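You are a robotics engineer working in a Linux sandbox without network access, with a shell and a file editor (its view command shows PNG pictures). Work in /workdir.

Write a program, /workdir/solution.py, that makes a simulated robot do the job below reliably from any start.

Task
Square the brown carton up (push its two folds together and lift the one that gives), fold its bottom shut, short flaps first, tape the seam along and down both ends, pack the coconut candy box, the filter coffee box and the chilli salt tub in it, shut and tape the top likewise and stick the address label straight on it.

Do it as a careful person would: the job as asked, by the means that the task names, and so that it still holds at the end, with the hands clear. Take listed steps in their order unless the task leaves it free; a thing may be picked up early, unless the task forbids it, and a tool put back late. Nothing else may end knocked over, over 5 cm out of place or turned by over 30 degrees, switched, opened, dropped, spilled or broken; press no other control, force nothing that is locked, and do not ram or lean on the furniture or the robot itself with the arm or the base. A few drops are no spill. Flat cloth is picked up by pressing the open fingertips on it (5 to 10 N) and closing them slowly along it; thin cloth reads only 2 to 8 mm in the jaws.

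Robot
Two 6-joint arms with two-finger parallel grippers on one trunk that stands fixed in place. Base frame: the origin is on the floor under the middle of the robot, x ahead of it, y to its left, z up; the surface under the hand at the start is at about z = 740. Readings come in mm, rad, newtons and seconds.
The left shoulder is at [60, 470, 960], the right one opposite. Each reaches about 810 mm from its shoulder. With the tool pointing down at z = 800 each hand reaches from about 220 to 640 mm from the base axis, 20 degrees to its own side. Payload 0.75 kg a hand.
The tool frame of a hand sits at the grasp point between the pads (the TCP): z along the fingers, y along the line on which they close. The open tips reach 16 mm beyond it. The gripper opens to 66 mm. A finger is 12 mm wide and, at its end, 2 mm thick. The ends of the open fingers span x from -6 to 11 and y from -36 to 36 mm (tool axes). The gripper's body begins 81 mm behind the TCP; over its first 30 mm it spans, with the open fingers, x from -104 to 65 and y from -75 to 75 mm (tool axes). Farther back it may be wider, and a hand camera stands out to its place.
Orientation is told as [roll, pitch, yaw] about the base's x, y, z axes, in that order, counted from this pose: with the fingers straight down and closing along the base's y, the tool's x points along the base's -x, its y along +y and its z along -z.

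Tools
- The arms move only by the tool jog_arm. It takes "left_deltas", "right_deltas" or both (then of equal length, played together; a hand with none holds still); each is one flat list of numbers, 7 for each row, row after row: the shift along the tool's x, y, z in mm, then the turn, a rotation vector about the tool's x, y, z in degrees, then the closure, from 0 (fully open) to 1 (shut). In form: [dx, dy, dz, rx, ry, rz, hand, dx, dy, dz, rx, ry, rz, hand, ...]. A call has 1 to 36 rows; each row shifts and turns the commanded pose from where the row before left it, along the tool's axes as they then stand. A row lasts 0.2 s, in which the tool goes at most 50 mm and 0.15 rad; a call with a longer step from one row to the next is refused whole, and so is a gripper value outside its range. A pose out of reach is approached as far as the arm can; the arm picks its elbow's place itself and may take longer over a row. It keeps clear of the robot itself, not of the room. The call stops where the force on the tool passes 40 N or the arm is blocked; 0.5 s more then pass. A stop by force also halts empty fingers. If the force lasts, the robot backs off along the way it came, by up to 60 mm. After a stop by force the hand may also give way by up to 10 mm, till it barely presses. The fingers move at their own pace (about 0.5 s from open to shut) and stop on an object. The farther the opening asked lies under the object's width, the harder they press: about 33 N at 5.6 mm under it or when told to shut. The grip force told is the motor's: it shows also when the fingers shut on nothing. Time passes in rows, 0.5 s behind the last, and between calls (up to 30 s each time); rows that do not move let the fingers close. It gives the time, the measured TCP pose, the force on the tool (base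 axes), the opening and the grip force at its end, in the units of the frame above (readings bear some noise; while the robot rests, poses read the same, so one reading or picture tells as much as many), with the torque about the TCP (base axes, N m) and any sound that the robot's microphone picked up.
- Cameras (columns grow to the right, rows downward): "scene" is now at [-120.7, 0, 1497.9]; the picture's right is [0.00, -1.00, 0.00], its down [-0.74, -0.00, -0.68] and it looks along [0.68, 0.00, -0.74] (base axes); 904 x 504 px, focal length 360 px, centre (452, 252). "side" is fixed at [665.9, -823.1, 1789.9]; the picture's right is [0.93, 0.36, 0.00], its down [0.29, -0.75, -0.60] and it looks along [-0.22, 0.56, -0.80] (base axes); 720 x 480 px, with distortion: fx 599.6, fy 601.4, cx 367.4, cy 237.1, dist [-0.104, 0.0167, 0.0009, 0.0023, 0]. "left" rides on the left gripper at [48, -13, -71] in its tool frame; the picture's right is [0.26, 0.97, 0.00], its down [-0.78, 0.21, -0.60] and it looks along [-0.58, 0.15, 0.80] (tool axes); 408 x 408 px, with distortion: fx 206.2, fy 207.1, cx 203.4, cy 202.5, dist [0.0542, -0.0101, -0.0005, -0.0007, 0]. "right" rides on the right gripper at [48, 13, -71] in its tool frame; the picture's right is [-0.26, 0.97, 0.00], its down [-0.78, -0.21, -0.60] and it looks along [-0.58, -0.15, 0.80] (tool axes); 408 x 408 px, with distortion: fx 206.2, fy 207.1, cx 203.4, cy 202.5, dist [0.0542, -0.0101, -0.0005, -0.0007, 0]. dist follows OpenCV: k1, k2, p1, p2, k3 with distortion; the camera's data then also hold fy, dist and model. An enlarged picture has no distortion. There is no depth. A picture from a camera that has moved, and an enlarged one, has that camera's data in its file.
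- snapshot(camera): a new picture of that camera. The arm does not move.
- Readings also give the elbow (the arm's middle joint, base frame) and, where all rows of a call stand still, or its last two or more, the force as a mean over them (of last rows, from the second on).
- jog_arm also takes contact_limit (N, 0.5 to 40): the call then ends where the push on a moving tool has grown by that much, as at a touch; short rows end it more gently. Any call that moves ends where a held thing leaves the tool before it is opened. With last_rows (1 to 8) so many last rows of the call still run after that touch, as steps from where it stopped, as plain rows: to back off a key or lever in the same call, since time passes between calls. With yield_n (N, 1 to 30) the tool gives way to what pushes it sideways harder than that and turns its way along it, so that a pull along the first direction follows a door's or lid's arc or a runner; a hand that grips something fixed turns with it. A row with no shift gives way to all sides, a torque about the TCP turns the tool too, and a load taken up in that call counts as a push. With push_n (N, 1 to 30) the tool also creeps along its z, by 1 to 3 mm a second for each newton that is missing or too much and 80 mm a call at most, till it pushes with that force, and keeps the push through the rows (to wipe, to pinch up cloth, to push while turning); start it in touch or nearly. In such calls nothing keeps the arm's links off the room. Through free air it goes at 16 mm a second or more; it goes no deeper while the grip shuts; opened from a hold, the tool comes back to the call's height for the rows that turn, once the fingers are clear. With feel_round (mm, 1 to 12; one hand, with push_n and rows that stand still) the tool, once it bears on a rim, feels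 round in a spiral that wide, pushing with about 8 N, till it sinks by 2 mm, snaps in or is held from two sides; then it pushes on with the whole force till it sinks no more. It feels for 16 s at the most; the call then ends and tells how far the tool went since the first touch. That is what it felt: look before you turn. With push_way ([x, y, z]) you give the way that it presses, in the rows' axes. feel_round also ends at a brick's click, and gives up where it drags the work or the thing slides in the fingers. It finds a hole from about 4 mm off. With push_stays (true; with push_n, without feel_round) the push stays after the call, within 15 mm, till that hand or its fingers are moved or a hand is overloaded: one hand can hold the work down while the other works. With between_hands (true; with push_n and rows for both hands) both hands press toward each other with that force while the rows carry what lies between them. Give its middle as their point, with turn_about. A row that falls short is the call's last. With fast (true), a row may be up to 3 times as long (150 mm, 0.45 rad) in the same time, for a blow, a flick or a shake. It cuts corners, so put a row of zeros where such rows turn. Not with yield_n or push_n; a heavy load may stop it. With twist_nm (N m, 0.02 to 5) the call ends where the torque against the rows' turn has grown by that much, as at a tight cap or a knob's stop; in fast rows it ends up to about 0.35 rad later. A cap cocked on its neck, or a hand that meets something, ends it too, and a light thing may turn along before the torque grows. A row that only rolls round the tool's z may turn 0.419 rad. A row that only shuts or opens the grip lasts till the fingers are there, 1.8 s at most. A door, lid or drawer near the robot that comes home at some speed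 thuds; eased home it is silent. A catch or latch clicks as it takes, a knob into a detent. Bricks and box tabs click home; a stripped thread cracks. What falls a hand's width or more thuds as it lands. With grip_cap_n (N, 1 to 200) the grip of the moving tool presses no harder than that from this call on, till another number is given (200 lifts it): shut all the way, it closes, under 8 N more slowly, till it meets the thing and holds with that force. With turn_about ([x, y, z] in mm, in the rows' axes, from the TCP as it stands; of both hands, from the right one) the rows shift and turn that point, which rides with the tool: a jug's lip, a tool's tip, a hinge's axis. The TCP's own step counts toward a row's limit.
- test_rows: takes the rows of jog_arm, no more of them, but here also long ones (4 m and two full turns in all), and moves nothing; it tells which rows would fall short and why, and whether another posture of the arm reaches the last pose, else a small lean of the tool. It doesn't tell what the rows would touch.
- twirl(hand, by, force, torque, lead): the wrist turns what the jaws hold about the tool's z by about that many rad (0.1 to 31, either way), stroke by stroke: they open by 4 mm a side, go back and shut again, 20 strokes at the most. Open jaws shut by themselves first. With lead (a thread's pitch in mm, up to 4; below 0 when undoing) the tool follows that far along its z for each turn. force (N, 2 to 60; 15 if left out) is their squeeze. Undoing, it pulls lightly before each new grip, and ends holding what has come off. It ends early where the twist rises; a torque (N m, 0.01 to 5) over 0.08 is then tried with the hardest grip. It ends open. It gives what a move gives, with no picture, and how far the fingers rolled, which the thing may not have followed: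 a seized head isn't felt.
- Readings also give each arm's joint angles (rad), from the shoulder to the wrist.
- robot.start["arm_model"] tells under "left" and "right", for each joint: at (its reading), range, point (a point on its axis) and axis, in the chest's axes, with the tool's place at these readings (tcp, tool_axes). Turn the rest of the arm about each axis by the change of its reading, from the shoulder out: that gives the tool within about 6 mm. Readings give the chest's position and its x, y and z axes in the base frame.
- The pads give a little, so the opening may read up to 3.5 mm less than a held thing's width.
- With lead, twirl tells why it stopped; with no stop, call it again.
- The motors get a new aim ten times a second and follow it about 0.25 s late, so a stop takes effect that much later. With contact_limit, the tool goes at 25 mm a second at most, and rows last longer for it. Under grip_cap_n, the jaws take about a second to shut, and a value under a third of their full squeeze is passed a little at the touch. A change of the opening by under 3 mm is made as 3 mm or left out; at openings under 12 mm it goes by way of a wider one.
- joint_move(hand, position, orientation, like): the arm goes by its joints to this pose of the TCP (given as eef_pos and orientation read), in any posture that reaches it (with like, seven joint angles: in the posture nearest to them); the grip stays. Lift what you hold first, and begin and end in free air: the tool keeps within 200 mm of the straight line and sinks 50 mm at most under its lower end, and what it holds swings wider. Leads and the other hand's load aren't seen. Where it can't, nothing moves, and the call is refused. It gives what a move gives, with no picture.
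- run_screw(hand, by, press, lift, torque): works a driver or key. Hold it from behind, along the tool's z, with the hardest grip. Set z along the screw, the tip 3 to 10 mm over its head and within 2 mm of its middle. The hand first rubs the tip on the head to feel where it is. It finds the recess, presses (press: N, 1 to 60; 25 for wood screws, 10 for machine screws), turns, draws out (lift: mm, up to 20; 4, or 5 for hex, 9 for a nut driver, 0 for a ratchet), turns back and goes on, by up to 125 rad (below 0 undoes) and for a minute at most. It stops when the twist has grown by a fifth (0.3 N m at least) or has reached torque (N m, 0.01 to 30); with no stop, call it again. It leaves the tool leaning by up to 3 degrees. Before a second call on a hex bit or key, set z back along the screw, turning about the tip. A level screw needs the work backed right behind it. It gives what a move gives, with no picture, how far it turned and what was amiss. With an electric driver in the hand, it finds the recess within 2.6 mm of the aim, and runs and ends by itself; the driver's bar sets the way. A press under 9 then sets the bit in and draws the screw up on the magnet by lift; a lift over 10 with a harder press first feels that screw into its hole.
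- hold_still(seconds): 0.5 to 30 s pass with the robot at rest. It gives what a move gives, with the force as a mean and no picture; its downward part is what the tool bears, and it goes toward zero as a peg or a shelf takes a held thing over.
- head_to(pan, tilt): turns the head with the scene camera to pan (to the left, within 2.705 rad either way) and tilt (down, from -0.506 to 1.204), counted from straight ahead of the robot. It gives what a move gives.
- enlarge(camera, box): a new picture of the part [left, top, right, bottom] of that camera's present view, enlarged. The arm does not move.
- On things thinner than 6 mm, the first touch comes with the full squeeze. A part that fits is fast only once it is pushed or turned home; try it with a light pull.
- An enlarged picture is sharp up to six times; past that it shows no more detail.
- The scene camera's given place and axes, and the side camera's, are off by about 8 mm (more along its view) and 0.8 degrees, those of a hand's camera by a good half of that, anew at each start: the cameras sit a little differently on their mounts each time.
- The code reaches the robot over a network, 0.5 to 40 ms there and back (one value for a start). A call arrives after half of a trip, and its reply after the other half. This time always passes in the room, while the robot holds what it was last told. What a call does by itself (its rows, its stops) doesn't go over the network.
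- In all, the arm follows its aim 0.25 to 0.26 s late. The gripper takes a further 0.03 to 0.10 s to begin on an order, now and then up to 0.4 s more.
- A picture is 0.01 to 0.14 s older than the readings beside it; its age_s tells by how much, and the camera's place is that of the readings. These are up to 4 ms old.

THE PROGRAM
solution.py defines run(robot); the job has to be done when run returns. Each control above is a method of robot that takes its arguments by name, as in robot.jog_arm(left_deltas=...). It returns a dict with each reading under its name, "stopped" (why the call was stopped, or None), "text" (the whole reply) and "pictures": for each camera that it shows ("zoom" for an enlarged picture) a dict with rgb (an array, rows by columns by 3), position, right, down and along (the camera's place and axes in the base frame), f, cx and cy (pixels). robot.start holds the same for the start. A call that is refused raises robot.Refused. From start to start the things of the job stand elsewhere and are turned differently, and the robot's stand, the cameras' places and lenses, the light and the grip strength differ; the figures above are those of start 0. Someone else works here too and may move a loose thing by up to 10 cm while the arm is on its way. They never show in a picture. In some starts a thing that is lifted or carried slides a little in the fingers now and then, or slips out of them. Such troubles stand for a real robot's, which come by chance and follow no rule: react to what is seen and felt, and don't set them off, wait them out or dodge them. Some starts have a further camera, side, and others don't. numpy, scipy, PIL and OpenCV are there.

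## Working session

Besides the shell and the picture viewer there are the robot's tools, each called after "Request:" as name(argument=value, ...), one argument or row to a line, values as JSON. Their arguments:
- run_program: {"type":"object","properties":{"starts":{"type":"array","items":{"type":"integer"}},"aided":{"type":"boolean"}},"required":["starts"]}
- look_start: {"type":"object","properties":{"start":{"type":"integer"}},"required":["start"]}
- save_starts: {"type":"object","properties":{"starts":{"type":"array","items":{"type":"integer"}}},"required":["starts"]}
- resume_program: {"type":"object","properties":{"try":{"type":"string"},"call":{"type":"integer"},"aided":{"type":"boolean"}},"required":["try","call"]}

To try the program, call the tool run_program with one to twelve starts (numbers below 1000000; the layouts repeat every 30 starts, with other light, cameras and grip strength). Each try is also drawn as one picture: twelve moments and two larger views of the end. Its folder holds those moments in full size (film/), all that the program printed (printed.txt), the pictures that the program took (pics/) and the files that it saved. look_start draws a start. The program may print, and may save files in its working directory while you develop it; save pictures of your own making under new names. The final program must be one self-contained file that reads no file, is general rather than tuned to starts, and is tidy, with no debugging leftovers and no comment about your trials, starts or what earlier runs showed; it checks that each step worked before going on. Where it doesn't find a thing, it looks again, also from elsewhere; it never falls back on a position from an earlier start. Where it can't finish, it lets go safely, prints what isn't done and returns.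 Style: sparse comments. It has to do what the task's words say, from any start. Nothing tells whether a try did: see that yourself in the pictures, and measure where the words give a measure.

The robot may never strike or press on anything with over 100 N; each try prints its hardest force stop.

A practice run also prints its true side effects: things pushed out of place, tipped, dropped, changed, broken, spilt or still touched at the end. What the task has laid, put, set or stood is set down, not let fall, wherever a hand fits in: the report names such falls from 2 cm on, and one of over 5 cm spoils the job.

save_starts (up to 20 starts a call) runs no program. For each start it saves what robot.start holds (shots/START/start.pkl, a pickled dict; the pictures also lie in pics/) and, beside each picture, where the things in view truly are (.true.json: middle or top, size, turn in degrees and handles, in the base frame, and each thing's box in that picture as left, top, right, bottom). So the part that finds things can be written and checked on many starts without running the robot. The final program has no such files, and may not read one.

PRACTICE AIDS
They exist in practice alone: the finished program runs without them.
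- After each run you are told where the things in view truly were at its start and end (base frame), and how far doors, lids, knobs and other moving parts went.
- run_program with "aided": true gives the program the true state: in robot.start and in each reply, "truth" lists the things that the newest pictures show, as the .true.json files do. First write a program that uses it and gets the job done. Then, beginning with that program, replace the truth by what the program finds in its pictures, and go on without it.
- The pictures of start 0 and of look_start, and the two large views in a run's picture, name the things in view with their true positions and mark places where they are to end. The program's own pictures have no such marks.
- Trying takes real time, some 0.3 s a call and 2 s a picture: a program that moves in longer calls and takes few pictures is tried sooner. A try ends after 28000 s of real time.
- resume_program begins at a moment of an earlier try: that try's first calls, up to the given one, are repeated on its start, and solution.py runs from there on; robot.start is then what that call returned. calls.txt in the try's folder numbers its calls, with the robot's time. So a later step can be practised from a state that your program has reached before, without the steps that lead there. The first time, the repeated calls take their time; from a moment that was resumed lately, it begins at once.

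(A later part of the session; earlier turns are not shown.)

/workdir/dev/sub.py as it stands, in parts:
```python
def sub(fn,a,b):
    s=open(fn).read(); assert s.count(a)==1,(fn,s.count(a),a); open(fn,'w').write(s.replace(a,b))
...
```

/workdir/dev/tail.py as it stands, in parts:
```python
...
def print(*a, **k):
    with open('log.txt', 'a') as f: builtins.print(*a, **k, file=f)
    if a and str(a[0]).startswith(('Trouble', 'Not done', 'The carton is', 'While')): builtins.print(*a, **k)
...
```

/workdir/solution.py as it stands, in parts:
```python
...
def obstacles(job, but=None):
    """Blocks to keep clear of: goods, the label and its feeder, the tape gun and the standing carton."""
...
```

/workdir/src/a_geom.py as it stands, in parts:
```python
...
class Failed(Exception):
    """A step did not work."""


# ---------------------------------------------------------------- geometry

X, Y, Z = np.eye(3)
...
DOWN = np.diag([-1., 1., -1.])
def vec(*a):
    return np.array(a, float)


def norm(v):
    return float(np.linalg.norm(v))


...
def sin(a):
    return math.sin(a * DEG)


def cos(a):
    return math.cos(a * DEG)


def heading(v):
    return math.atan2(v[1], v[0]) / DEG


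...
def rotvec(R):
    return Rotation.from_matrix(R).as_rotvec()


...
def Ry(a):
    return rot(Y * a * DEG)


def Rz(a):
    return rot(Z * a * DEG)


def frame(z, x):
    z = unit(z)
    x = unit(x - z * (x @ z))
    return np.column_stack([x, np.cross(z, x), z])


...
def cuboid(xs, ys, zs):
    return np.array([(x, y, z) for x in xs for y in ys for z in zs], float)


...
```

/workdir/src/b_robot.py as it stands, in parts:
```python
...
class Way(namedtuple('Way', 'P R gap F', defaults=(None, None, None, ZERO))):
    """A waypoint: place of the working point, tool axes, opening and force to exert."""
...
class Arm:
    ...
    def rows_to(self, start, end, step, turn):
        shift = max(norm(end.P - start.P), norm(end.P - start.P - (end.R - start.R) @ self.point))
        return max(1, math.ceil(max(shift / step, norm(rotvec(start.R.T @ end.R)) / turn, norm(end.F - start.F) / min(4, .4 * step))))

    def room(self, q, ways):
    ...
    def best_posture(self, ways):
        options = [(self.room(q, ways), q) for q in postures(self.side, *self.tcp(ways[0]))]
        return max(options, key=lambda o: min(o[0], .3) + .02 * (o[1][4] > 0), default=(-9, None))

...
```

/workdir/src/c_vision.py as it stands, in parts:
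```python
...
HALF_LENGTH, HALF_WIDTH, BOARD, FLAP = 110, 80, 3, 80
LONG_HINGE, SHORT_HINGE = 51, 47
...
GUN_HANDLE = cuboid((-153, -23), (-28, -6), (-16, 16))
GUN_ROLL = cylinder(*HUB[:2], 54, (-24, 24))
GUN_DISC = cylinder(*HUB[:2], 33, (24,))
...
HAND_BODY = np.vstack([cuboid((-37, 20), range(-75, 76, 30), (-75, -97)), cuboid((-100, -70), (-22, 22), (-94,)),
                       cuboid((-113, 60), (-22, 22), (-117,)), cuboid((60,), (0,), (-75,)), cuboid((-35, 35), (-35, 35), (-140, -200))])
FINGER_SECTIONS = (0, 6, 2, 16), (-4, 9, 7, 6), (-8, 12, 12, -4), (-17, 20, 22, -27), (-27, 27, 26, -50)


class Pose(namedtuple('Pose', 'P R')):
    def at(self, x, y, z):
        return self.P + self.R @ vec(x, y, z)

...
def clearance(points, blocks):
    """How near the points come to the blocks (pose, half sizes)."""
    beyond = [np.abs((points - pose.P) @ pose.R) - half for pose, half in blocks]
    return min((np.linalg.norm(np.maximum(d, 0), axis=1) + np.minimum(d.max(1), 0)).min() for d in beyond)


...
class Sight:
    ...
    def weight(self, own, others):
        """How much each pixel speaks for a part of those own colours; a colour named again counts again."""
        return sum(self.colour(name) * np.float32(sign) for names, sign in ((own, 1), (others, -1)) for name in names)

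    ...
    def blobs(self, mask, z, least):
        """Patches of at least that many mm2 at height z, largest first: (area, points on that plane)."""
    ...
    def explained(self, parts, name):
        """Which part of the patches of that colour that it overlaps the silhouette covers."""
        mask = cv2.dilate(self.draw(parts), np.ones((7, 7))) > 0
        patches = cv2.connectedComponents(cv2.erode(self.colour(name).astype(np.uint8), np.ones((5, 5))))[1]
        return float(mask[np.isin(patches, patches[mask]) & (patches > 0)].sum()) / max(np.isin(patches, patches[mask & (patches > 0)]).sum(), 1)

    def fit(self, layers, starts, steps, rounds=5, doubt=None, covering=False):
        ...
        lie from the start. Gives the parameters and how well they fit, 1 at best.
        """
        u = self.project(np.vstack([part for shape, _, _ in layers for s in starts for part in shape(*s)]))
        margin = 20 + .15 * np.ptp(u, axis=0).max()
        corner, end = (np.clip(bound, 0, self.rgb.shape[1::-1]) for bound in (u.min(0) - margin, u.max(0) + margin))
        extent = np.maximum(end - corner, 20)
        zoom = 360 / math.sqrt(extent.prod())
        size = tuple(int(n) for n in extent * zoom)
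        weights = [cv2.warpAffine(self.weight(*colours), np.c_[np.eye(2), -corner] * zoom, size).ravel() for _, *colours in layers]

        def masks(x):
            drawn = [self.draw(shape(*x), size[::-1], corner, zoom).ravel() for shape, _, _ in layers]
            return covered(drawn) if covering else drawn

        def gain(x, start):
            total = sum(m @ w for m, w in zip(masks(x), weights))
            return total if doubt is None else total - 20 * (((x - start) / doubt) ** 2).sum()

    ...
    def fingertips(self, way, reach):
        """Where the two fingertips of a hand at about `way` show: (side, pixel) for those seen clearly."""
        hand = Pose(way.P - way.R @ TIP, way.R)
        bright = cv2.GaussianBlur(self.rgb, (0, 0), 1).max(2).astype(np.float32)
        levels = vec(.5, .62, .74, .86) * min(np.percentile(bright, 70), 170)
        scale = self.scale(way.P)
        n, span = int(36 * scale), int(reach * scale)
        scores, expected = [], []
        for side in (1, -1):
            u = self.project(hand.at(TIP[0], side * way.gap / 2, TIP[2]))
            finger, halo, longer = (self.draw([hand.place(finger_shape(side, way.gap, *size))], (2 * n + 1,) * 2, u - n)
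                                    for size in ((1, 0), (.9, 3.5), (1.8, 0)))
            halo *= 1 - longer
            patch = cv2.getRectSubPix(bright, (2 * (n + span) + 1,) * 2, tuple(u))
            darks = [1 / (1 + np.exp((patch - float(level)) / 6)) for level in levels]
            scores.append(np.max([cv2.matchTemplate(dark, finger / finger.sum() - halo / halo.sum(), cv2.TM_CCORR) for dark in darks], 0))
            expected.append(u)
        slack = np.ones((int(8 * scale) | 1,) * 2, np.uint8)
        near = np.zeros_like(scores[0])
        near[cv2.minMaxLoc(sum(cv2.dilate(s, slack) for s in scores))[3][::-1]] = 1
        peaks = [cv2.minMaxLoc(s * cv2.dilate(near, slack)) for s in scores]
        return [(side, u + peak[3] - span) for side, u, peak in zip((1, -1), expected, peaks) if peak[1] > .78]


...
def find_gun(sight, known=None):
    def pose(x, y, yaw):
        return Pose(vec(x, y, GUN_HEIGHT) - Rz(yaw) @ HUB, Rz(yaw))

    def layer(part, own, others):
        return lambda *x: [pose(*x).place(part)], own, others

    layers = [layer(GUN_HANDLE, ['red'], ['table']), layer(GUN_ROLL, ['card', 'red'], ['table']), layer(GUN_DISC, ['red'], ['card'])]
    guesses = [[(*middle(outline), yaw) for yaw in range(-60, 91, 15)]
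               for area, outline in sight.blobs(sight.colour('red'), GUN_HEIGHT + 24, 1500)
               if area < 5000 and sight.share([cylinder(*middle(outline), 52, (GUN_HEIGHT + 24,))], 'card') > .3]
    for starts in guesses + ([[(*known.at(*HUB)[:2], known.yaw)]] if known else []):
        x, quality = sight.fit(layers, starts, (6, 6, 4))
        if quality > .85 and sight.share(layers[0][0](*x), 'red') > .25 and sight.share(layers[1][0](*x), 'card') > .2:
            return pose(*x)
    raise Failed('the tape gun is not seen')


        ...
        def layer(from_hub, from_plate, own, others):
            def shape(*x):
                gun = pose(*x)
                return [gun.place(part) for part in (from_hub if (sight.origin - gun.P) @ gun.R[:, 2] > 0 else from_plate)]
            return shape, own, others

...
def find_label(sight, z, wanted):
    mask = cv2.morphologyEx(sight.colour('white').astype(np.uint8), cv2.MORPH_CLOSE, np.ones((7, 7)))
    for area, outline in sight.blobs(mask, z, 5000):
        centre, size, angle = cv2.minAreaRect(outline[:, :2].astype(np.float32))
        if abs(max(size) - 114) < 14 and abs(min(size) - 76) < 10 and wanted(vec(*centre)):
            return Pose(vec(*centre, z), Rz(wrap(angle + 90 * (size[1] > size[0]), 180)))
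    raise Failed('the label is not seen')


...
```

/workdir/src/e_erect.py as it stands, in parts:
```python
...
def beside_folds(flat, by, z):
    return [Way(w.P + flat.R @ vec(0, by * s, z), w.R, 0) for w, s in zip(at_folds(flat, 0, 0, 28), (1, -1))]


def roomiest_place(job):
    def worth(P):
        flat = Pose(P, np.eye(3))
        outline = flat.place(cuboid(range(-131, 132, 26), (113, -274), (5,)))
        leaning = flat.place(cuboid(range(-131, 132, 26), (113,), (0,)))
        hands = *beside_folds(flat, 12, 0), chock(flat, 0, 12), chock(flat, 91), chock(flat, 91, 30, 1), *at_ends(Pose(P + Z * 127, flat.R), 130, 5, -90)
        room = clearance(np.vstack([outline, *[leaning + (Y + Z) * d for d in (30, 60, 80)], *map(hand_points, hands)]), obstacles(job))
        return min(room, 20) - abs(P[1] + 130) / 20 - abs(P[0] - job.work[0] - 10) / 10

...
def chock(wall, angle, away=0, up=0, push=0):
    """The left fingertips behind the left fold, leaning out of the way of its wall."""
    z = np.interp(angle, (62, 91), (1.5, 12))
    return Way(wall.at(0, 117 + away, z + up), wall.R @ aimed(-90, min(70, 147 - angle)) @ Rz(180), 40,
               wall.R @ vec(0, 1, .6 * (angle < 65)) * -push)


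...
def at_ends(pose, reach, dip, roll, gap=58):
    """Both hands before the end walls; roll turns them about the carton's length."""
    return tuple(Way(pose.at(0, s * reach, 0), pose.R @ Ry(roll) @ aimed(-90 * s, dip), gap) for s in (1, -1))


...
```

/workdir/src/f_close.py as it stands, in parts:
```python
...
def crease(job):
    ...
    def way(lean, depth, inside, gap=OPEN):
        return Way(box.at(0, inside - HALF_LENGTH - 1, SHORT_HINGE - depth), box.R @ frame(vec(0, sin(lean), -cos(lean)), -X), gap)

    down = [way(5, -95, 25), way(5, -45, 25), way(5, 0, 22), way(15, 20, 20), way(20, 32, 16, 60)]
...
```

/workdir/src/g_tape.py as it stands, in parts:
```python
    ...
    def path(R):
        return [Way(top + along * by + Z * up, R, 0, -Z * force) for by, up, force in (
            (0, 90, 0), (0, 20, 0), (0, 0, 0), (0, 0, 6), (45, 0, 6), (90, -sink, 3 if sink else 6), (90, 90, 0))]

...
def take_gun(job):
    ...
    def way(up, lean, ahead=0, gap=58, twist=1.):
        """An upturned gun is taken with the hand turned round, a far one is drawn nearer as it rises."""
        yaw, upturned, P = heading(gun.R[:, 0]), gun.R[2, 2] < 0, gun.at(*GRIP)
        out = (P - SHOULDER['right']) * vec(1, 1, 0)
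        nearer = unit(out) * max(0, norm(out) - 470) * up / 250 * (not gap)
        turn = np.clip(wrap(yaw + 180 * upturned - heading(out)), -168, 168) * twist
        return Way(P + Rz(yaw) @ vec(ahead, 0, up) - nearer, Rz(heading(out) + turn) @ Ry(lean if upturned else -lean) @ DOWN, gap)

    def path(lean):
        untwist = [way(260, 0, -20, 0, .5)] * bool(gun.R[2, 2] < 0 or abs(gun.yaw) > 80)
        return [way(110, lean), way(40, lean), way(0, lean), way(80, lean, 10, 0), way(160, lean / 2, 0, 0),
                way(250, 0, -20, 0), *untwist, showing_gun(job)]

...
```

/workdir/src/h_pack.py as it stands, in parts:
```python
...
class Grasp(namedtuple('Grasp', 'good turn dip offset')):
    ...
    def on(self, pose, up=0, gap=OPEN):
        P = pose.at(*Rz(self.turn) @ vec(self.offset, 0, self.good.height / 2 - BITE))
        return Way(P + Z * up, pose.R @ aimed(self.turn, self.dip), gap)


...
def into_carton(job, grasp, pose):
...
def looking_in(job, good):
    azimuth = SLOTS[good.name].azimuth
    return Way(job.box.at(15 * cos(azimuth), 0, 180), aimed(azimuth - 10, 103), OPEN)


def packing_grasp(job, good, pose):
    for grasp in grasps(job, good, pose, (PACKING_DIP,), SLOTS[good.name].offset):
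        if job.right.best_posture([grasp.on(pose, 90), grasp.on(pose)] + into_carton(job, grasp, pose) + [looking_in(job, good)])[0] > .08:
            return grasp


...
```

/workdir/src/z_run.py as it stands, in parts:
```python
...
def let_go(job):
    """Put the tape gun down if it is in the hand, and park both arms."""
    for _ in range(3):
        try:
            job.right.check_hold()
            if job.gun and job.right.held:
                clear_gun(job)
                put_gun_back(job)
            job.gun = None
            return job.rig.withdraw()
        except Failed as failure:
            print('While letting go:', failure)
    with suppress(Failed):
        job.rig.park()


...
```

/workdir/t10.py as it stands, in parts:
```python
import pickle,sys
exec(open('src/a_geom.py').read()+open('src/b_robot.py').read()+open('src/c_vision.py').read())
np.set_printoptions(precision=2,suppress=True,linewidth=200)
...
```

```bash
cd /workdir && python3 - <<'EOF'
import sys; sys.path.insert(0,'dev')
from sub import *
sub('src/b_robot.py',"""        return max(1, math.ceil(max(shift / step, norm(rotvec(start.R.T @ end.R)) / turn, norm(end.F - start.F) / min(4, .4 * step))))
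""","""        angle, force = norm(rotvec(start.R.T @ end.R)), norm(end.F - start.F)
        return max(1, math.ceil(max(shift / step, angle / turn, force / min(4, .4 * step))))
""")
sub('src/c_vision.py',"""                       cuboid((-113, 60), (-22, 22), (-117,)), cuboid((60,), (0,), (-75,)), cuboid((-35, 35), (-35, 35), (-140, -200))])
""","""                       cuboid((-113, 60), (-22, 22), (-117,)), cuboid((60,), (0,), (-75,)),
                       cuboid((-35, 35), (-35, 35), (-140, -200))])
""")
sub('src/c_vision.py',"""        return float(mask[np.isin(patches, patches[mask]) & (patches > 0)].sum()) / max(np.isin(patches, patches[mask & (patches > 0)]).sum(), 1)
""","""        overlapped = np.isin(patches, patches[mask & (patches > 0)])
        return float(mask[overlapped].sum()) / max(overlapped.sum(), 1)
""")
sub('src/c_vision.py',"""        weights = [cv2.warpAffine(self.weight(*colours), np.c_[np.eye(2), -corner] * zoom, size).ravel() for _, *colours in layers]
""","""        window = np.c_[np.eye(2), -corner] * zoom
        weights = [cv2.warpAffine(self.weight(*colours), window, size).ravel() for _, *colours in layers]
""")
sub('src/c_vision.py',"""            scores.append(np.max([cv2.matchTemplate(dark, finger / finger.sum() - halo / halo.sum(), cv2.TM_CCORR) for dark in darks], 0))
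""","""            template = finger / finger.sum() - halo / halo.sum()
            scores.append(np.max([cv2.matchTemplate(dark, template, cv2.TM_CCORR) for dark in darks], 0))
""")
sub('src/c_vision.py',"""    layers = [layer(GUN_HANDLE, ['red'], ['table']), layer(GUN_ROLL, ['card', 'red'], ['table']), layer(GUN_DISC, ['red'], ['card'])]
""","""    layers = [layer(GUN_HANDLE, ['red'], ['table']), layer(GUN_ROLL, ['card', 'red'], ['table']),
              layer(GUN_DISC, ['red'], ['card'])]
""")
sub('src/c_vision.py',"    for area, outline in sight.blobs(mask, z, 5000):","    for _, outline in sight.blobs(mask, z, 5000):")
sub('src/e_erect.py',"""        hands = *beside_folds(flat, 12, 0), chock(flat, 0, 12), chock(flat, 91), chock(flat, 91, 30, 1), *at_ends(Pose(P + Z * 127, flat.R), 130, 5, -90)
        room = clearance(np.vstack([outline, *[leaning + (Y + Z) * d for d in (30, 60, 80)], *map(hand_points, hands)]), obstacles(job))
""","""        hands = [*beside_folds(flat, 12, 0), chock(flat, 0, 12), chock(flat, 91), chock(flat, 91, 30, 1),
                 *at_ends(Pose(P + Z * 127, flat.R), 130, 5, -90)]
        swept = np.vstack([outline, *[leaning + (Y + Z) * d for d in (30, 60, 80)], *map(hand_points, hands)])
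        room = clearance(swept, obstacles(job))
""")
sub('src/f_close.py',"""        return Way(box.at(0, inside - HALF_LENGTH - 1, SHORT_HINGE - depth), box.R @ frame(vec(0, sin(lean), -cos(lean)), -X), gap)
""","""        R = box.R @ frame(vec(0, sin(lean), -cos(lean)), -X)
        return Way(box.at(0, inside - HALF_LENGTH - 1, SHORT_HINGE - depth), R, gap)
""")
sub('src/g_tape.py',"""        return Way(P + Rz(yaw) @ vec(ahead, 0, up) - nearer, Rz(heading(out) + turn) @ Ry(lean if upturned else -lean) @ DOWN, gap)
""","""        R = Rz(heading(out) + turn) @ Ry(lean if upturned else -lean) @ DOWN
        return Way(P + Rz(yaw) @ vec(ahead, 0, up) - nearer, R, gap)
""")
sub('src/h_pack.py',"""        if job.right.best_posture([grasp.on(pose, 90), grasp.on(pose)] + into_carton(job, grasp, pose) + [looking_in(job, good)])[0] > .08:
""","""        ways = [grasp.on(pose, 90), grasp.on(pose), *into_carton(job, grasp, pose), looking_in(job, good)]
        if job.right.best_posture(ways)[0] > .08:
""")
sub('src/a_geom.py','''    """A step did not work."""
''','''    """A step did not work."""


TROUBLES = Failed, ValueError, ArithmeticError, cv2.error
''')
sub('src/z_run.py',"""        except Failed as failure:
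            print('While letting go:', failure)
    with suppress(Failed):""","""        except TROUBLES as failure:
            print('While letting go:', failure)
    with suppress(*TROUBLES):""")
sub('src/z_run.py',"""        except Failed as failure:
            print(f'Trouble""","""        except TROUBLES as failure:
            print(f'Trouble""")
EOF
./mkfinal.sh; awk 'length>130' solution.py | wc -l; diff <(cat keep/sol_097.py) solution.py | grep -c '^[<>]'; grep -n '#' solution.py | grep -v -- '------'; cat dev/dry.py | head -40
```

```text
0
44
1703:# The right end stays empty, for the short flap there is bent far in.
"""Kinematic dry run: python3 dev/dry.py [layouts]"""
import sys, pickle, inspect, glob, math
sys.path.insert(0,'/workdir/dev')
from layouts import layout
src=''.join(open(f).read() for f in sorted(glob.glob('/workdir/src/[a-z]_*.py')))
exec('\n'.join(l if not l.endswith('# DEV') else '' for l in src.split('\n')))
GUNS=pickle.load(open('/workdir/dev/guns.pkl','rb'))
EDGES=pickle.load(open('/workdir/dev/edges.pkl','rb'))
W=type('W',(),{})()
def where():
    return [f.function for f in inspect.stack(0)[2:] if f.function not in ('go','play','both','shift','grip','<listcomp>','enter','jump','park','row','_row','fake_call','call','<dictcomp>')][0]
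class Dummy:
    def share(s,*a): return 1
def fake_call(rig,tool,**k):
    for a in rig.arms:
        if tool=='jog_arm' and a.side+'_deltas' in k:
            a.motors=a.plan.copy(); a.gap=a.goal.gap
            if a.gap==0:
                names=[f.function for f in inspect.stack(0)]
                if a.side=='right' and ('take_gun' in names or W.job.gun): a.gap=22
                if 'pick' in names or 'put_in' in names or 'hand_over' in names: a.gap=W.good.width-1.5
    return {'text':'','stopped':None}
Rig.call=fake_call
Rig.look=lambda *a,**k: Dummy(); Arm.look=lambda *a: Dummy(); Rig.face=lambda *a: 0
def note(kind,val):
    key=(W.step,W.at,kind); W.notes[key]=min(val,W.notes.get(key,1e9))
def check(arm,q,jump=False):
    job=W.job; p,R=chain(arm.side,q)[:2]
    pts=hand_points(Way(p+R@TIP,R,arm.goal.gap))
    blocks=[(pose,vec(*g[2:5])/2) for g,pose in job.goods.items() if not (W.at in('pick','put_in','hand_over','carrying','drag') and g==W.good or W.at=='drag' or g in job.packed)]
    ob=obstacles(job)[len(job.goods):]
    if W.at!='take_label': blocks+=ob[:2]
    if not job.gun and W.at not in('take_gun','put_gun_back'): blocks+=ob[2:7]
    if blocks: note(arm.side[0]+'-things',clearance(pts,blocks))
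    note(arm.side[0]+'-table',pts[16:,2].min()-TABLE)
    if jump and job.box: note(arm.side[0]+'-jumpbox',clearance(pts,[(Pose(job.box.P+Z*(0 if job.box.P[2]==INVERTED or not job.folded else -40),job.box.R),vec(84,114,W.top if job.box.P[2]==INVERTED or not job.folded else 94))]))
    note(arm.side[0]+'-room',100*min((q-LOW).min(),(HIGH-q).min()))
def _row(arm,way):
    q=arm.joints(way,arm.plan); note(arm.side[0]+'-swing',100*(.5-np.abs(q-arm.plan).max())); arm.plan,arm.goal=q,way; check(arm,q); return [0]*7
Arm.row=_row
```

Request:
run_program(
  starts=[170,171,172,173,174,175,176,177,178,179,180,181],
)

```text
start 170: the program ran to its end; ended at 879 s after 562 calls; force stops 0; side effects: none; picture: runs/098_start170/film.png
truly, at the start (base frame, mm): brown carton middle [354.0, -7.0, 742.0], turned -80.0 degrees; coconut candy box middle [364.0, 169.0, 757.0], turned 8.0 degrees; brown carton inside top [311.0, -15.0, 823.0], turned -80.0 degrees; filter coffee box middle [436.0, 292.0, 760.0], turned 129.0 degrees; chilli salt tub middle [524.0, 111.0, 763.0], turned 138.0 degrees; address label middle [643.0, 206.0, 815.0], turned -98.0 degrees; brown carton left top flap middle [435.0, 38.0, 748.0], turned to 0.0 degrees (shut 90.0, open 0.0); brown carton left bottom flap middle [263.0, 7.0, 748.0], turned to 0.0 degrees (shut 90.0, open 0.0); brown carton front bottom flap middle [265.0, -23.0, 742.0], turned to 0.0 degrees (shut 90.0, open 0.0); brown carton back bottom flap middle [293.0, -181.0, 751.0], turned to 0.0 degrees (shut 90.0, open 0.0); brown carton left wall middle [349.0, 23.0, 748.0], turned to 2.0 degrees (shut 90.0, open 0.0); brown carton back wall middle [383.0, -164.0, 751.0], turned to 178.0 degrees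 (shut 90.0, open 0.0); brown carton right bottom flap middle [302.0, -210.0, 745.0], turned to -0.0 degrees (shut 90.0, open 0.0); brown carton front top flap middle [444.0, 9.0, 742.0], turned to 0.0 degrees (shut 90.0, open 0.0); label feeder middle [669.0, 202.0, 777.0], turned -98.0 degrees; brown carton right wall middle [388.0, -194.0, 745.0], turned to 2.0 degrees (shut 90.0, open 0.0)
truly, at the end (base frame, mm): brown carton middle [447.0, -216.0, 792.0], turned -89.0 degrees; coconut candy box middle [382.0, -162.0, 764.0], turned 0.0 degrees; brown carton inside top [365.0, -217.0, 748.0], turned -89.0 degrees; filter coffee box middle [399.0, -222.0, 765.0], turned -1.0 degrees; chilli salt tub middle [319.0, -218.0, 767.0], turned -13.0 degrees; address label middle [325.0, -215.0, 845.0], turned -179.0 degrees; brown carton right top flap middle [367.0, -285.0, 839.0], turned to 90.2 degrees (shut 90.0, open 0.0); brown carton front top flap middle [406.0, -216.0, 843.0], turned to 90.2 degrees (shut 90.0, open 0.0); brown carton back top flap middle [324.0, -212.0, 843.0], turned to 90.3 degrees (shut 90.0, open 0.0); brown carton right wall middle [366.0, -326.0, 792.0], turned to 91.7 degrees (shut 90.0, open 0.0)
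truly, parts that move: brown carton left top flap turns from 90 (shut) to 0 (open) degrees: 0 at the start, 0 to 105.9 on the way, 90 at the end; brown carton left bottom flap turns from 90 (shut) to 0 (open) degrees: 0 at the start, 0 to 106 on the way, 89.7 at the end; brown carton front bottom flap turns from 90 (shut) to 0 (open) degrees: 0 at the start, 0 to 90.3 on the way, 90 at the end; brown carton back bottom flap turns from 90 (shut) to 0 (open) degrees: 0 at the start, 0 to 90.6 on the way, 90 at the end; brown carton left wall turns from 90 (shut) to 0 (open) degrees: 2 at the start, 2 to 135 on the way, 91.7 at the end; brown carton back wall turns from 90 (shut) to 0 (open) degrees: 178 at the start, 45 to 178 on the way, 88.3 at the end; brown carton right bottom flap turns from 90 (shut) to 0 (open) degrees: -0 at the start, -0 to 153.7 on the way, 89.7 at the end; brown carton front top flap turns from 90 (shut) to 0 (open) degrees: 0 at the start, -1.6 to 90.3 on the way, 90.2 at the end
The carton is packed, taped and labelled.

start 171: the program ran to its end; ended at 834 s after 542 calls; force stops 0; side effects: none; picture: runs/098_start171/film.png
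truly, at the start (base frame, mm): coconut candy box middle [370.0, 60.0, 757.0], turned 0.0 degrees; brown carton inside top [405.0, -120.0, 823.0], turned -90.0 degrees; filter coffee box middle [360.0, 145.0, 760.0], turned 0.0 degrees; chilli salt tub middle [314.0, 313.0, 763.0], turned 159.0 degrees; address label middle [555.0, 160.0, 815.0], turned -90.0 degrees; brown carton left bottom flap middle [363.0, -90.0, 748.0], turned to 0.0 degrees (shut 90.0, open 0.0); brown carton front bottom flap middle [359.0, -120.0, 742.0], turned to 0.0 degrees (shut 90.0, open 0.0); brown carton left wall middle [450.0, -90.0, 748.0], turned to 2.0 degrees (shut 90.0, open 0.0); brown carton back bottom flap middle [359.0, -280.0, 751.0], turned to 0.0 degrees (shut 90.0, open 0.0); brown carton right bottom flap middle [363.0, -310.0, 745.0], turned to -0.0 degrees (shut 90.0, open 0.0); brown carton back wall middle [450.0, -280.0, 751.0], turned to 178.0 degrees (shut 90.0, open 0.0); brown carton left top flap middle [537.0, -90.0, 748.0], turned to 0.0 degrees (shut 90.0, open 0.0); brown carton front top flap middle [541.0, -120.0, 742.0], turned to 0.0 degrees (shut 90.0, open 0.0); brown carton right wall middle [450.0, -310.0, 745.0], turned to 2.0 degrees (shut 90.0, open 0.0); label feeder middle [581.0, 160.0, 777.0], turned -90.0 degrees; brown carton back top flap middle [541.0, -280.0, 751.0], turned to 0.0 degrees (shut 90.0, open 0.0)
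truly, at the end (base frame, mm): brown carton middle [448.0, -212.0, 792.0], turned -93.0 degrees; coconut candy box middle [382.0, -154.0, 764.0], turned -1.0 degrees; brown carton inside top [366.0, -208.0, 748.0], turned -93.0 degrees; filter coffee box middle [400.0, -220.0, 765.0], turned -3.0 degrees; chilli salt tub middle [313.0, -211.0, 766.0], turned 7.0 degrees; address label middle [329.0, -207.0, 845.0], turned 177.0 degrees; brown carton right top flap middle [362.0, -280.0, 838.0], turned to 92.2 degrees (shut 90.0, open 0.0); brown carton front top flap middle [407.0, -210.0, 843.0], turned to 90.3 degrees (shut 90.0, open 0.0); brown carton back top flap middle [325.0, -208.0, 843.0], turned to 90.3 degrees (shut 90.0, open 0.0); brown carton right wall middle [361.0, -321.0, 792.0], turned to 89.3 degrees (shut 90.0, open 0.0); brown carton left top flap middle [370.0, -138.0, 839.0], turned to 90.0 degrees (shut 90.0, open 0.0)
truly, parts that move: brown carton left bottom flap turns from 90 (shut) to 0 (open) degrees: 0 at the start, 0 to 107.4 on the way, 89.7 at the end; brown carton front bottom flap turns from 90 (shut) to 0 (open) degrees: 0 at the start, 0 to 90.3 on the way, 90 at the end; brown carton left wall turns from 90 (shut) to 0 (open) degrees: 2 at the start, 2 to 135 on the way, 89.3 at the end; brown carton back bottom flap turns from 90 (shut) to 0 (open) degrees: 0 at the start, 0 to 90.6 on the way, 90 at the end; brown carton right bottom flap turns from 90 (shut) to 0 (open) degrees: -0 at the start, -0 to 158.9 on the way, 89.7 at the end; brown carton back wall turns from 90 (shut) to 0 (open) degrees: 178 at the start, 45 to 178 on the way, 90.7 at the end; brown carton left top flap turns from 90 (shut) to 0 (open) degrees: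 0 at the start, 0 to 105.2 on the way, 90 at the end; brown carton front top flap turns from 90 (shut) to 0 (open) degrees: 0 at the start, -1 to 90.9 on the way, 90.3 at the end
The carton is packed, taped and labelled.

start 172: the program ran to its end; ended at 864 s after 578 calls; force stops 0; side effects: none; picture: runs/098_start172/film.png
truly, at the start (base frame, mm): brown carton middle [450.0, -120.0, 742.0], turned -90.0 degrees; coconut candy box middle [384.0, 58.0, 757.0], turned 0.0 degrees; brown carton inside top [405.0, -120.0, 823.0], turned -90.0 degrees; filter coffee box middle [560.0, 37.0, 760.0], turned 5.0 degrees; chilli salt tub middle [381.0, 291.0, 763.0], turned -164.0 degrees; address label middle [555.0, 160.0, 815.0], turned -90.0 degrees; brown carton left bottom flap middle [363.0, -90.0, 748.0], turned to 0.0 degrees (shut 90.0, open 0.0); brown carton front bottom flap middle [359.0, -120.0, 742.0], turned to 0.0 degrees (shut 90.0, open 0.0); brown carton back bottom flap middle [359.0, -280.0, 751.0], turned to 0.0 degrees (shut 90.0, open 0.0); brown carton left wall middle [450.0, -90.0, 748.0], turned to 2.0 degrees (shut 90.0, open 0.0); brown carton right bottom flap middle [363.0, -310.0, 745.0], turned to -0.0 degrees (shut 90.0, open 0.0); brown carton back wall middle [450.0, -280.0, 751.0], turned to 178.0 degrees (shut 90.0, open 0.0); brown carton right wall middle [450.0, -310.0, 745.0], turned to 2.0 degrees (shut 90.0, open 0.0); brown carton left top flap middle [537.0, -90.0, 748.0], turned to 0.0 degrees (shut 90.0, open 0.0); brown carton front top flap middle [541.0, -120.0, 742.0], turned to 0.0 degrees (shut 90.0, open 0.0); label feeder middle [581.0, 160.0, 777.0], turned -90.0 degrees
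truly, at the end (base frame, mm): brown carton middle [440.0, -210.0, 792.0], turned -92.0 degrees; coconut candy box middle [379.0, -152.0, 764.0], turned -2.0 degrees; brown carton inside top [359.0, -206.0, 748.0], turned -92.0 degrees; filter coffee box middle [393.0, -214.0, 765.0], turned -2.0 degrees; chilli salt tub middle [306.0, -209.0, 768.0], turned 13.0 degrees; address label middle [321.0, -203.0, 845.0], turned 178.0 degrees; brown carton right top flap middle [356.0, -276.0, 839.0], turned to 90.3 degrees (shut 90.0, open 0.0); brown carton front top flap middle [400.0, -208.0, 843.0], turned to 90.1 degrees (shut 90.0, open 0.0); brown carton back top flap middle [318.0, -202.0, 843.0], turned to 90.3 degrees (shut 90.0, open 0.0); brown carton right wall middle [354.0, -317.0, 792.0], turned to 90.7 degrees (shut 90.0, open 0.0)
truly, parts that move: brown carton left bottom flap turns from 90 (shut) to 0 (open) degrees: 0 at the start, 0 to 106.3 on the way, 89.7 at the end; brown carton front bottom flap turns from 90 (shut) to 0 (open) degrees: 0 at the start, 0 to 90.3 on the way, 90 at the end; brown carton back bottom flap turns from 90 (shut) to 0 (open) degrees: 0 at the start, 0 to 90.7 on the way, 90 at the end; brown carton left wall turns from 90 (shut) to 0 (open) degrees: 2 at the start, 2 to 135 on the way, 90.7 at the end; brown carton right bottom flap turns from 90 (shut) to 0 (open) degrees: -0 at the start, -0 to 157.8 on the way, 89.7 at the end; brown carton back wall turns from 90 (shut) to 0 (open) degrees: 178 at the start, 45 to 178 on the way, 89.3 at the end; brown carton right wall turns from 90 (shut) to 0 (open) degrees: 2 at the start, 2 to 135 on the way, 90.7 at the end; brown carton left top flap turns from 90 (shut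) to 0 (open) degrees: 0 at the start, 0 to 106.3 on the way, 90 at the end
The carton is packed, taped and labelled.

start 173: the program ran to its end; ended at 859 s after 563 calls; force stops 0; side effects: none; picture: runs/098_start173/film.png
truly, at the start (base frame, mm): brown carton middle [450.0, -70.0, 742.0], turned -90.0 degrees; coconut candy box middle [398.0, 339.0, 757.0], turned 107.0 degrees; brown carton inside top [405.0, -70.0, 823.0], turned -90.0 degrees; filter coffee box middle [340.0, 221.0, 760.0], turned 6.0 degrees; chilli salt tub middle [476.0, 118.0, 763.0], turned -91.0 degrees; address label middle [555.0, 210.0, 815.0], turned -90.0 degrees; brown carton left bottom flap middle [363.0, -40.0, 748.0], turned to 0.0 degrees (shut 90.0, open 0.0); brown carton front bottom flap middle [359.0, -70.0, 742.0], turned to 0.0 degrees (shut 90.0, open 0.0); brown carton back bottom flap middle [359.0, -230.0, 751.0], turned to 0.0 degrees (shut 90.0, open 0.0); brown carton left wall middle [450.0, -40.0, 748.0], turned to 2.0 degrees (shut 90.0, open 0.0); label feeder middle [581.0, 210.0, 777.0], turned -90.0 degrees; brown carton right bottom flap middle [363.0, -260.0, 745.0], turned to -0.0 degrees (shut 90.0, open 0.0); brown carton back wall middle [450.0, -230.0, 751.0], turned to 178.0 degrees (shut 90.0, open 0.0); brown carton right wall middle [450.0, -260.0, 745.0], turned to 2.0 degrees (shut 90.0, open 0.0); brown carton left top flap middle [537.0, -40.0, 748.0], turned to 0.0 degrees (shut 90.0, open 0.0); brown carton front top flap middle [541.0, -70.0, 742.0], turned to 0.0 degrees (shut 90.0, open 0.0)
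truly, at the end (base frame, mm): brown carton middle [445.0, -209.0, 792.0], turned -92.0 degrees; coconut candy box middle [381.0, -153.0, 764.0], turned 0.0 degrees; brown carton inside top [363.0, -207.0, 748.0], turned -92.0 degrees; filter coffee box middle [397.0, -216.0, 765.0], turned -3.0 degrees; chilli salt tub middle [311.0, -209.0, 768.0], turned 85.0 degrees; address label middle [322.0, -205.0, 845.0], turned 178.0 degrees; brown carton right top flap middle [361.0, -277.0, 839.0], turned to 90.0 degrees (shut 90.0, open 0.0); brown carton front top flap middle [404.0, -208.0, 843.0], turned to 90.3 degrees (shut 90.0, open 0.0); brown carton back top flap middle [322.0, -203.0, 843.0], turned to 90.3 degrees (shut 90.0, open 0.0); brown carton right wall middle [359.0, -317.0, 792.0], turned to 90.8 degrees (shut 90.0, open 0.0)
truly, parts that move: brown carton left bottom flap turns from 90 (shut) to 0 (open) degrees: 0 at the start, 0 to 106 on the way, 89.7 at the end; brown carton front bottom flap turns from 90 (shut) to 0 (open) degrees: 0 at the start, 0 to 90.3 on the way, 90 at the end; brown carton back bottom flap turns from 90 (shut) to 0 (open) degrees: 0 at the start, 0 to 90.7 on the way, 90 at the end; brown carton left wall turns from 90 (shut) to 0 (open) degrees: 2 at the start, 2 to 135 on the way, 90.8 at the end; brown carton right bottom flap turns from 90 (shut) to 0 (open) degrees: -0 at the start, -0 to 157.9 on the way, 89.7 at the end; brown carton back wall turns from 90 (shut) to 0 (open) degrees: 178 at the start, 45 to 178 on the way, 89.2 at the end; brown carton right wall turns from 90 (shut) to 0 (open) degrees: 2 at the start, 2 to 135 on the way, 90.8 at the end; brown carton left top flap turns from 90 (shut)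 to 0 (open) degrees: 0 at the start, 0 to 105.8 on the way, 90 at the end
The carton is packed, taped and labelled.

start 174: the program ran to its end; ended at 1418 s after 933 calls; force stops 0; side effects: none; picture: runs/098_start174/film.png
truly, at the start (base frame, mm): brown carton middle [436.0, -91.0, 742.0], turned -89.0 degrees; coconut candy box middle [429.0, 98.0, 757.0], turned 16.0 degrees; brown carton inside top [391.0, -92.0, 823.0], turned -89.0 degrees; filter coffee box middle [434.0, 245.0, 760.0], turned -141.0 degrees; chilli salt tub middle [316.0, 316.0, 763.0], turned 62.0 degrees; address label middle [587.0, 222.0, 815.0], turned -111.0 degrees; brown carton left bottom flap middle [348.0, -63.0, 748.0], turned to 0.0 degrees (shut 90.0, open 0.0); brown carton front bottom flap middle [344.0, -93.0, 742.0], turned to 0.0 degrees (shut 90.0, open 0.0); brown carton left wall middle [435.0, -61.0, 748.0], turned to 2.0 degrees (shut 90.0, open 0.0); brown carton back bottom flap middle [347.0, -253.0, 751.0], turned to 0.0 degrees (shut 90.0, open 0.0); brown carton back wall middle [439.0, -251.0, 751.0], turned to 178.0 degrees (shut 90.0, open 0.0); brown carton left top flap middle [523.0, -59.0, 748.0], turned to 0.0 degrees (shut 90.0, open 0.0); brown carton front top flap middle [527.0, -90.0, 742.0], turned to 0.0 degrees (shut 90.0, open 0.0); brown carton back top flap middle [530.0, -249.0, 751.0], turned to 0.0 degrees (shut 90.0, open 0.0); label feeder middle [611.0, 213.0, 777.0], turned -111.0 degrees; red tape gun middle [500.0, -430.0, 769.0], turned 4.0 degrees
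truly, at the end (base frame, mm): brown carton middle [386.0, -222.0, 792.0], turned -89.0 degrees; coconut candy box middle [318.0, -165.0, 764.0], turned 2.0 degrees; brown carton inside top [304.0, -224.0, 748.0], turned -89.0 degrees; filter coffee box middle [339.0, -230.0, 765.0], turned -179.0 degrees; chilli salt tub middle [251.0, -226.0, 766.0], turned -117.0 degrees; address label middle [587.0, 222.0, 815.0], turned -111.0 degrees; brown carton right top flap middle [306.0, -294.0, 839.0], turned to 90.3 degrees (shut 90.0, open 0.0); brown carton front top flap middle [345.0, -223.0, 843.0], turned to 90.3 degrees (shut 90.0, open 0.0); brown carton right wall middle [306.0, -334.0, 792.0], turned to 90.9 degrees (shut 90.0, open 0.0); red tape gun middle [481.0, -536.0, 769.0], turned 9.0 degrees; brown carton back top flap middle [263.0, -222.0, 843.0], turned to 90.3 degrees (shut 90.0, open 0.0)
truly, parts that move: brown carton left bottom flap turns from 90 (shut) to 0 (open) degrees: 0 at the start, 0 to 107.1 on the way, 89.8 at the end; brown carton front bottom flap turns from 90 (shut) to 0 (open) degrees: 0 at the start, 0 to 90.3 on the way, 90 at the end; brown carton left wall turns from 90 (shut) to 0 (open) degrees: 2 at the start, 2 to 135 on the way, 90.9 at the end; brown carton back bottom flap turns from 90 (shut) to 0 (open) degrees: 0 at the start, 0 to 90.7 on the way, 90.1 at the end; brown carton back wall turns from 90 (shut) to 0 (open) degrees: 178 at the start, 45 to 178 on the way, 89.1 at the end; brown carton left top flap turns from 90 (shut) to 0 (open) degrees: 0 at the start, 0 to 105.7 on the way, 90 at the end; brown carton front top flap turns from 90 (shut) to 0 (open) degrees: 0 at the start, -1.2 to 90.3 on the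 way, 90.3 at the end; brown carton back top flap turns from 90 (shut) to 0 (open) degrees: 0 at the start, -0.6 to 90.3 on the way, 90.3 at the end
Trouble packing the goods: the chilli salt tub has been moved.
Trouble packing the goods: the chilli salt tub has slipped out of the fingers.
Trouble taping the top: the tape gun has slipped out of the fingers.
Trouble taping the top: a pose is out of reach.
Trouble taping the top: a pose is out of reach.
Trouble taping the top: a pose is out of reach.
Trouble taping the top: a pose is out of reach.
Trouble taping the top: a pose is out of reach.
Trouble taping the top: a pose is out of reach.
Trouble taping the top: a pose is out of reach.
Not done: taping the top, sticking the label on.

start 175: the program ran to its end; ended at 865 s after 544 calls; force stops 0; side effects: none; picture: runs/098_start175/film.png
truly, at the start (base frame, mm): brown carton middle [418.0, -112.0, 742.0], turned -106.0 degrees; coconut candy box middle [314.0, 84.0, 757.0], turned 15.0 degrees; brown carton inside top [375.0, -100.0, 823.0], turned -106.0 degrees; filter coffee box middle [457.0, 305.0, 760.0], turned -170.0 degrees; chilli salt tub middle [313.0, 211.0, 763.0], turned -9.0 degrees; address label middle [456.0, 190.0, 815.0], turned -101.0 degrees; label feeder middle [481.0, 185.0, 777.0], turned -101.0 degrees; brown carton front bottom flap middle [330.0, -88.0, 742.0], turned to 0.0 degrees (shut 90.0, open 0.0); brown carton left bottom flap middle [342.0, -60.0, 748.0], turned to 0.0 degrees (shut 90.0, open 0.0); brown carton back bottom flap middle [287.0, -242.0, 751.0], turned to 0.0 degrees (shut 90.0, open 0.0); brown carton left wall middle [427.0, -83.0, 748.0], turned to 2.0 degrees (shut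 90.0, open 0.0); brown carton back wall middle [375.0, -266.0, 751.0], turned to 178.0 degrees (shut 90.0, open 0.0); brown carton left top flap middle [511.0, -107.0, 748.0], turned to 0.0 degrees (shut 90.0, open 0.0); brown carton front top flap middle [506.0, -137.0, 742.0], turned to 0.0 degrees (shut 90.0, open 0.0); brown carton back top flap middle [463.0, -291.0, 751.0], turned to 0.0 degrees (shut 90.0, open 0.0); leaflet middle [697.0, -105.0, 873.0], turned -99.0 degrees
truly, at the end (base frame, mm): brown carton middle [448.0, -212.0, 792.0], turned -94.0 degrees; coconut candy box middle [389.0, -150.0, 764.0], turned -6.0 degrees; brown carton inside top [367.0, -205.0, 748.0], turned -94.0 degrees; filter coffee box middle [400.0, -213.0, 765.0], turned 175.0 degrees; chilli salt tub middle [316.0, -201.0, 766.0], turned -165.0 degrees; address label middle [329.0, -200.0, 845.0], turned 176.0 degrees; brown carton right top flap middle [362.0, -275.0, 837.0], turned to 93.5 degrees (shut 90.0, open 0.0); brown carton front top flap middle [408.0, -208.0, 843.0], turned to 90.3 degrees (shut 90.0, open 0.0); brown carton back top flap middle [326.0, -199.0, 843.0], turned to 90.3 degrees (shut 90.0, open 0.0); brown carton right wall middle [358.0, -315.0, 792.0], turned to 91.1 degrees (shut 90.0, open 0.0); brown carton left top flap middle [371.0, -133.0, 839.0], turned to 90.0 degrees (shut 90.0, open 0.0)
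truly, parts that move: brown carton front bottom flap turns from 90 (shut) to 0 (open) degrees: 0 at the start, 0 to 90.3 on the way, 90 at the end; brown carton left bottom flap turns from 90 (shut) to 0 (open) degrees: 0 at the start, 0 to 106.4 on the way, 89.7 at the end; brown carton back bottom flap turns from 90 (shut) to 0 (open) degrees: 0 at the start, 0 to 90.5 on the way, 90 at the end; brown carton left wall turns from 90 (shut) to 0 (open) degrees: 2 at the start, 2 to 135 on the way, 91.1 at the end; brown carton back wall turns from 90 (shut) to 0 (open) degrees: 178 at the start, 45 to 178 on the way, 88.9 at the end; brown carton left top flap turns from 90 (shut) to 0 (open) degrees: 0 at the start, 0 to 106.1 on the way, 90 at the end; brown carton front top flap turns from 90 (shut) to 0 (open) degrees: 0 at the start, -1.7 to 90.5 on the way, 90.3 at the end; brown carton back top flap turns from 90 (shut) to 0 (open) degrees: 0 at the start, -0.1 to 90.3 on the way, 90.3 at the end
The carton is packed, taped and labelled.

start 176: the program ran to its end; ended at 845 s after 546 calls; force stops 0; side effects: none; picture: runs/098_start176/film.png
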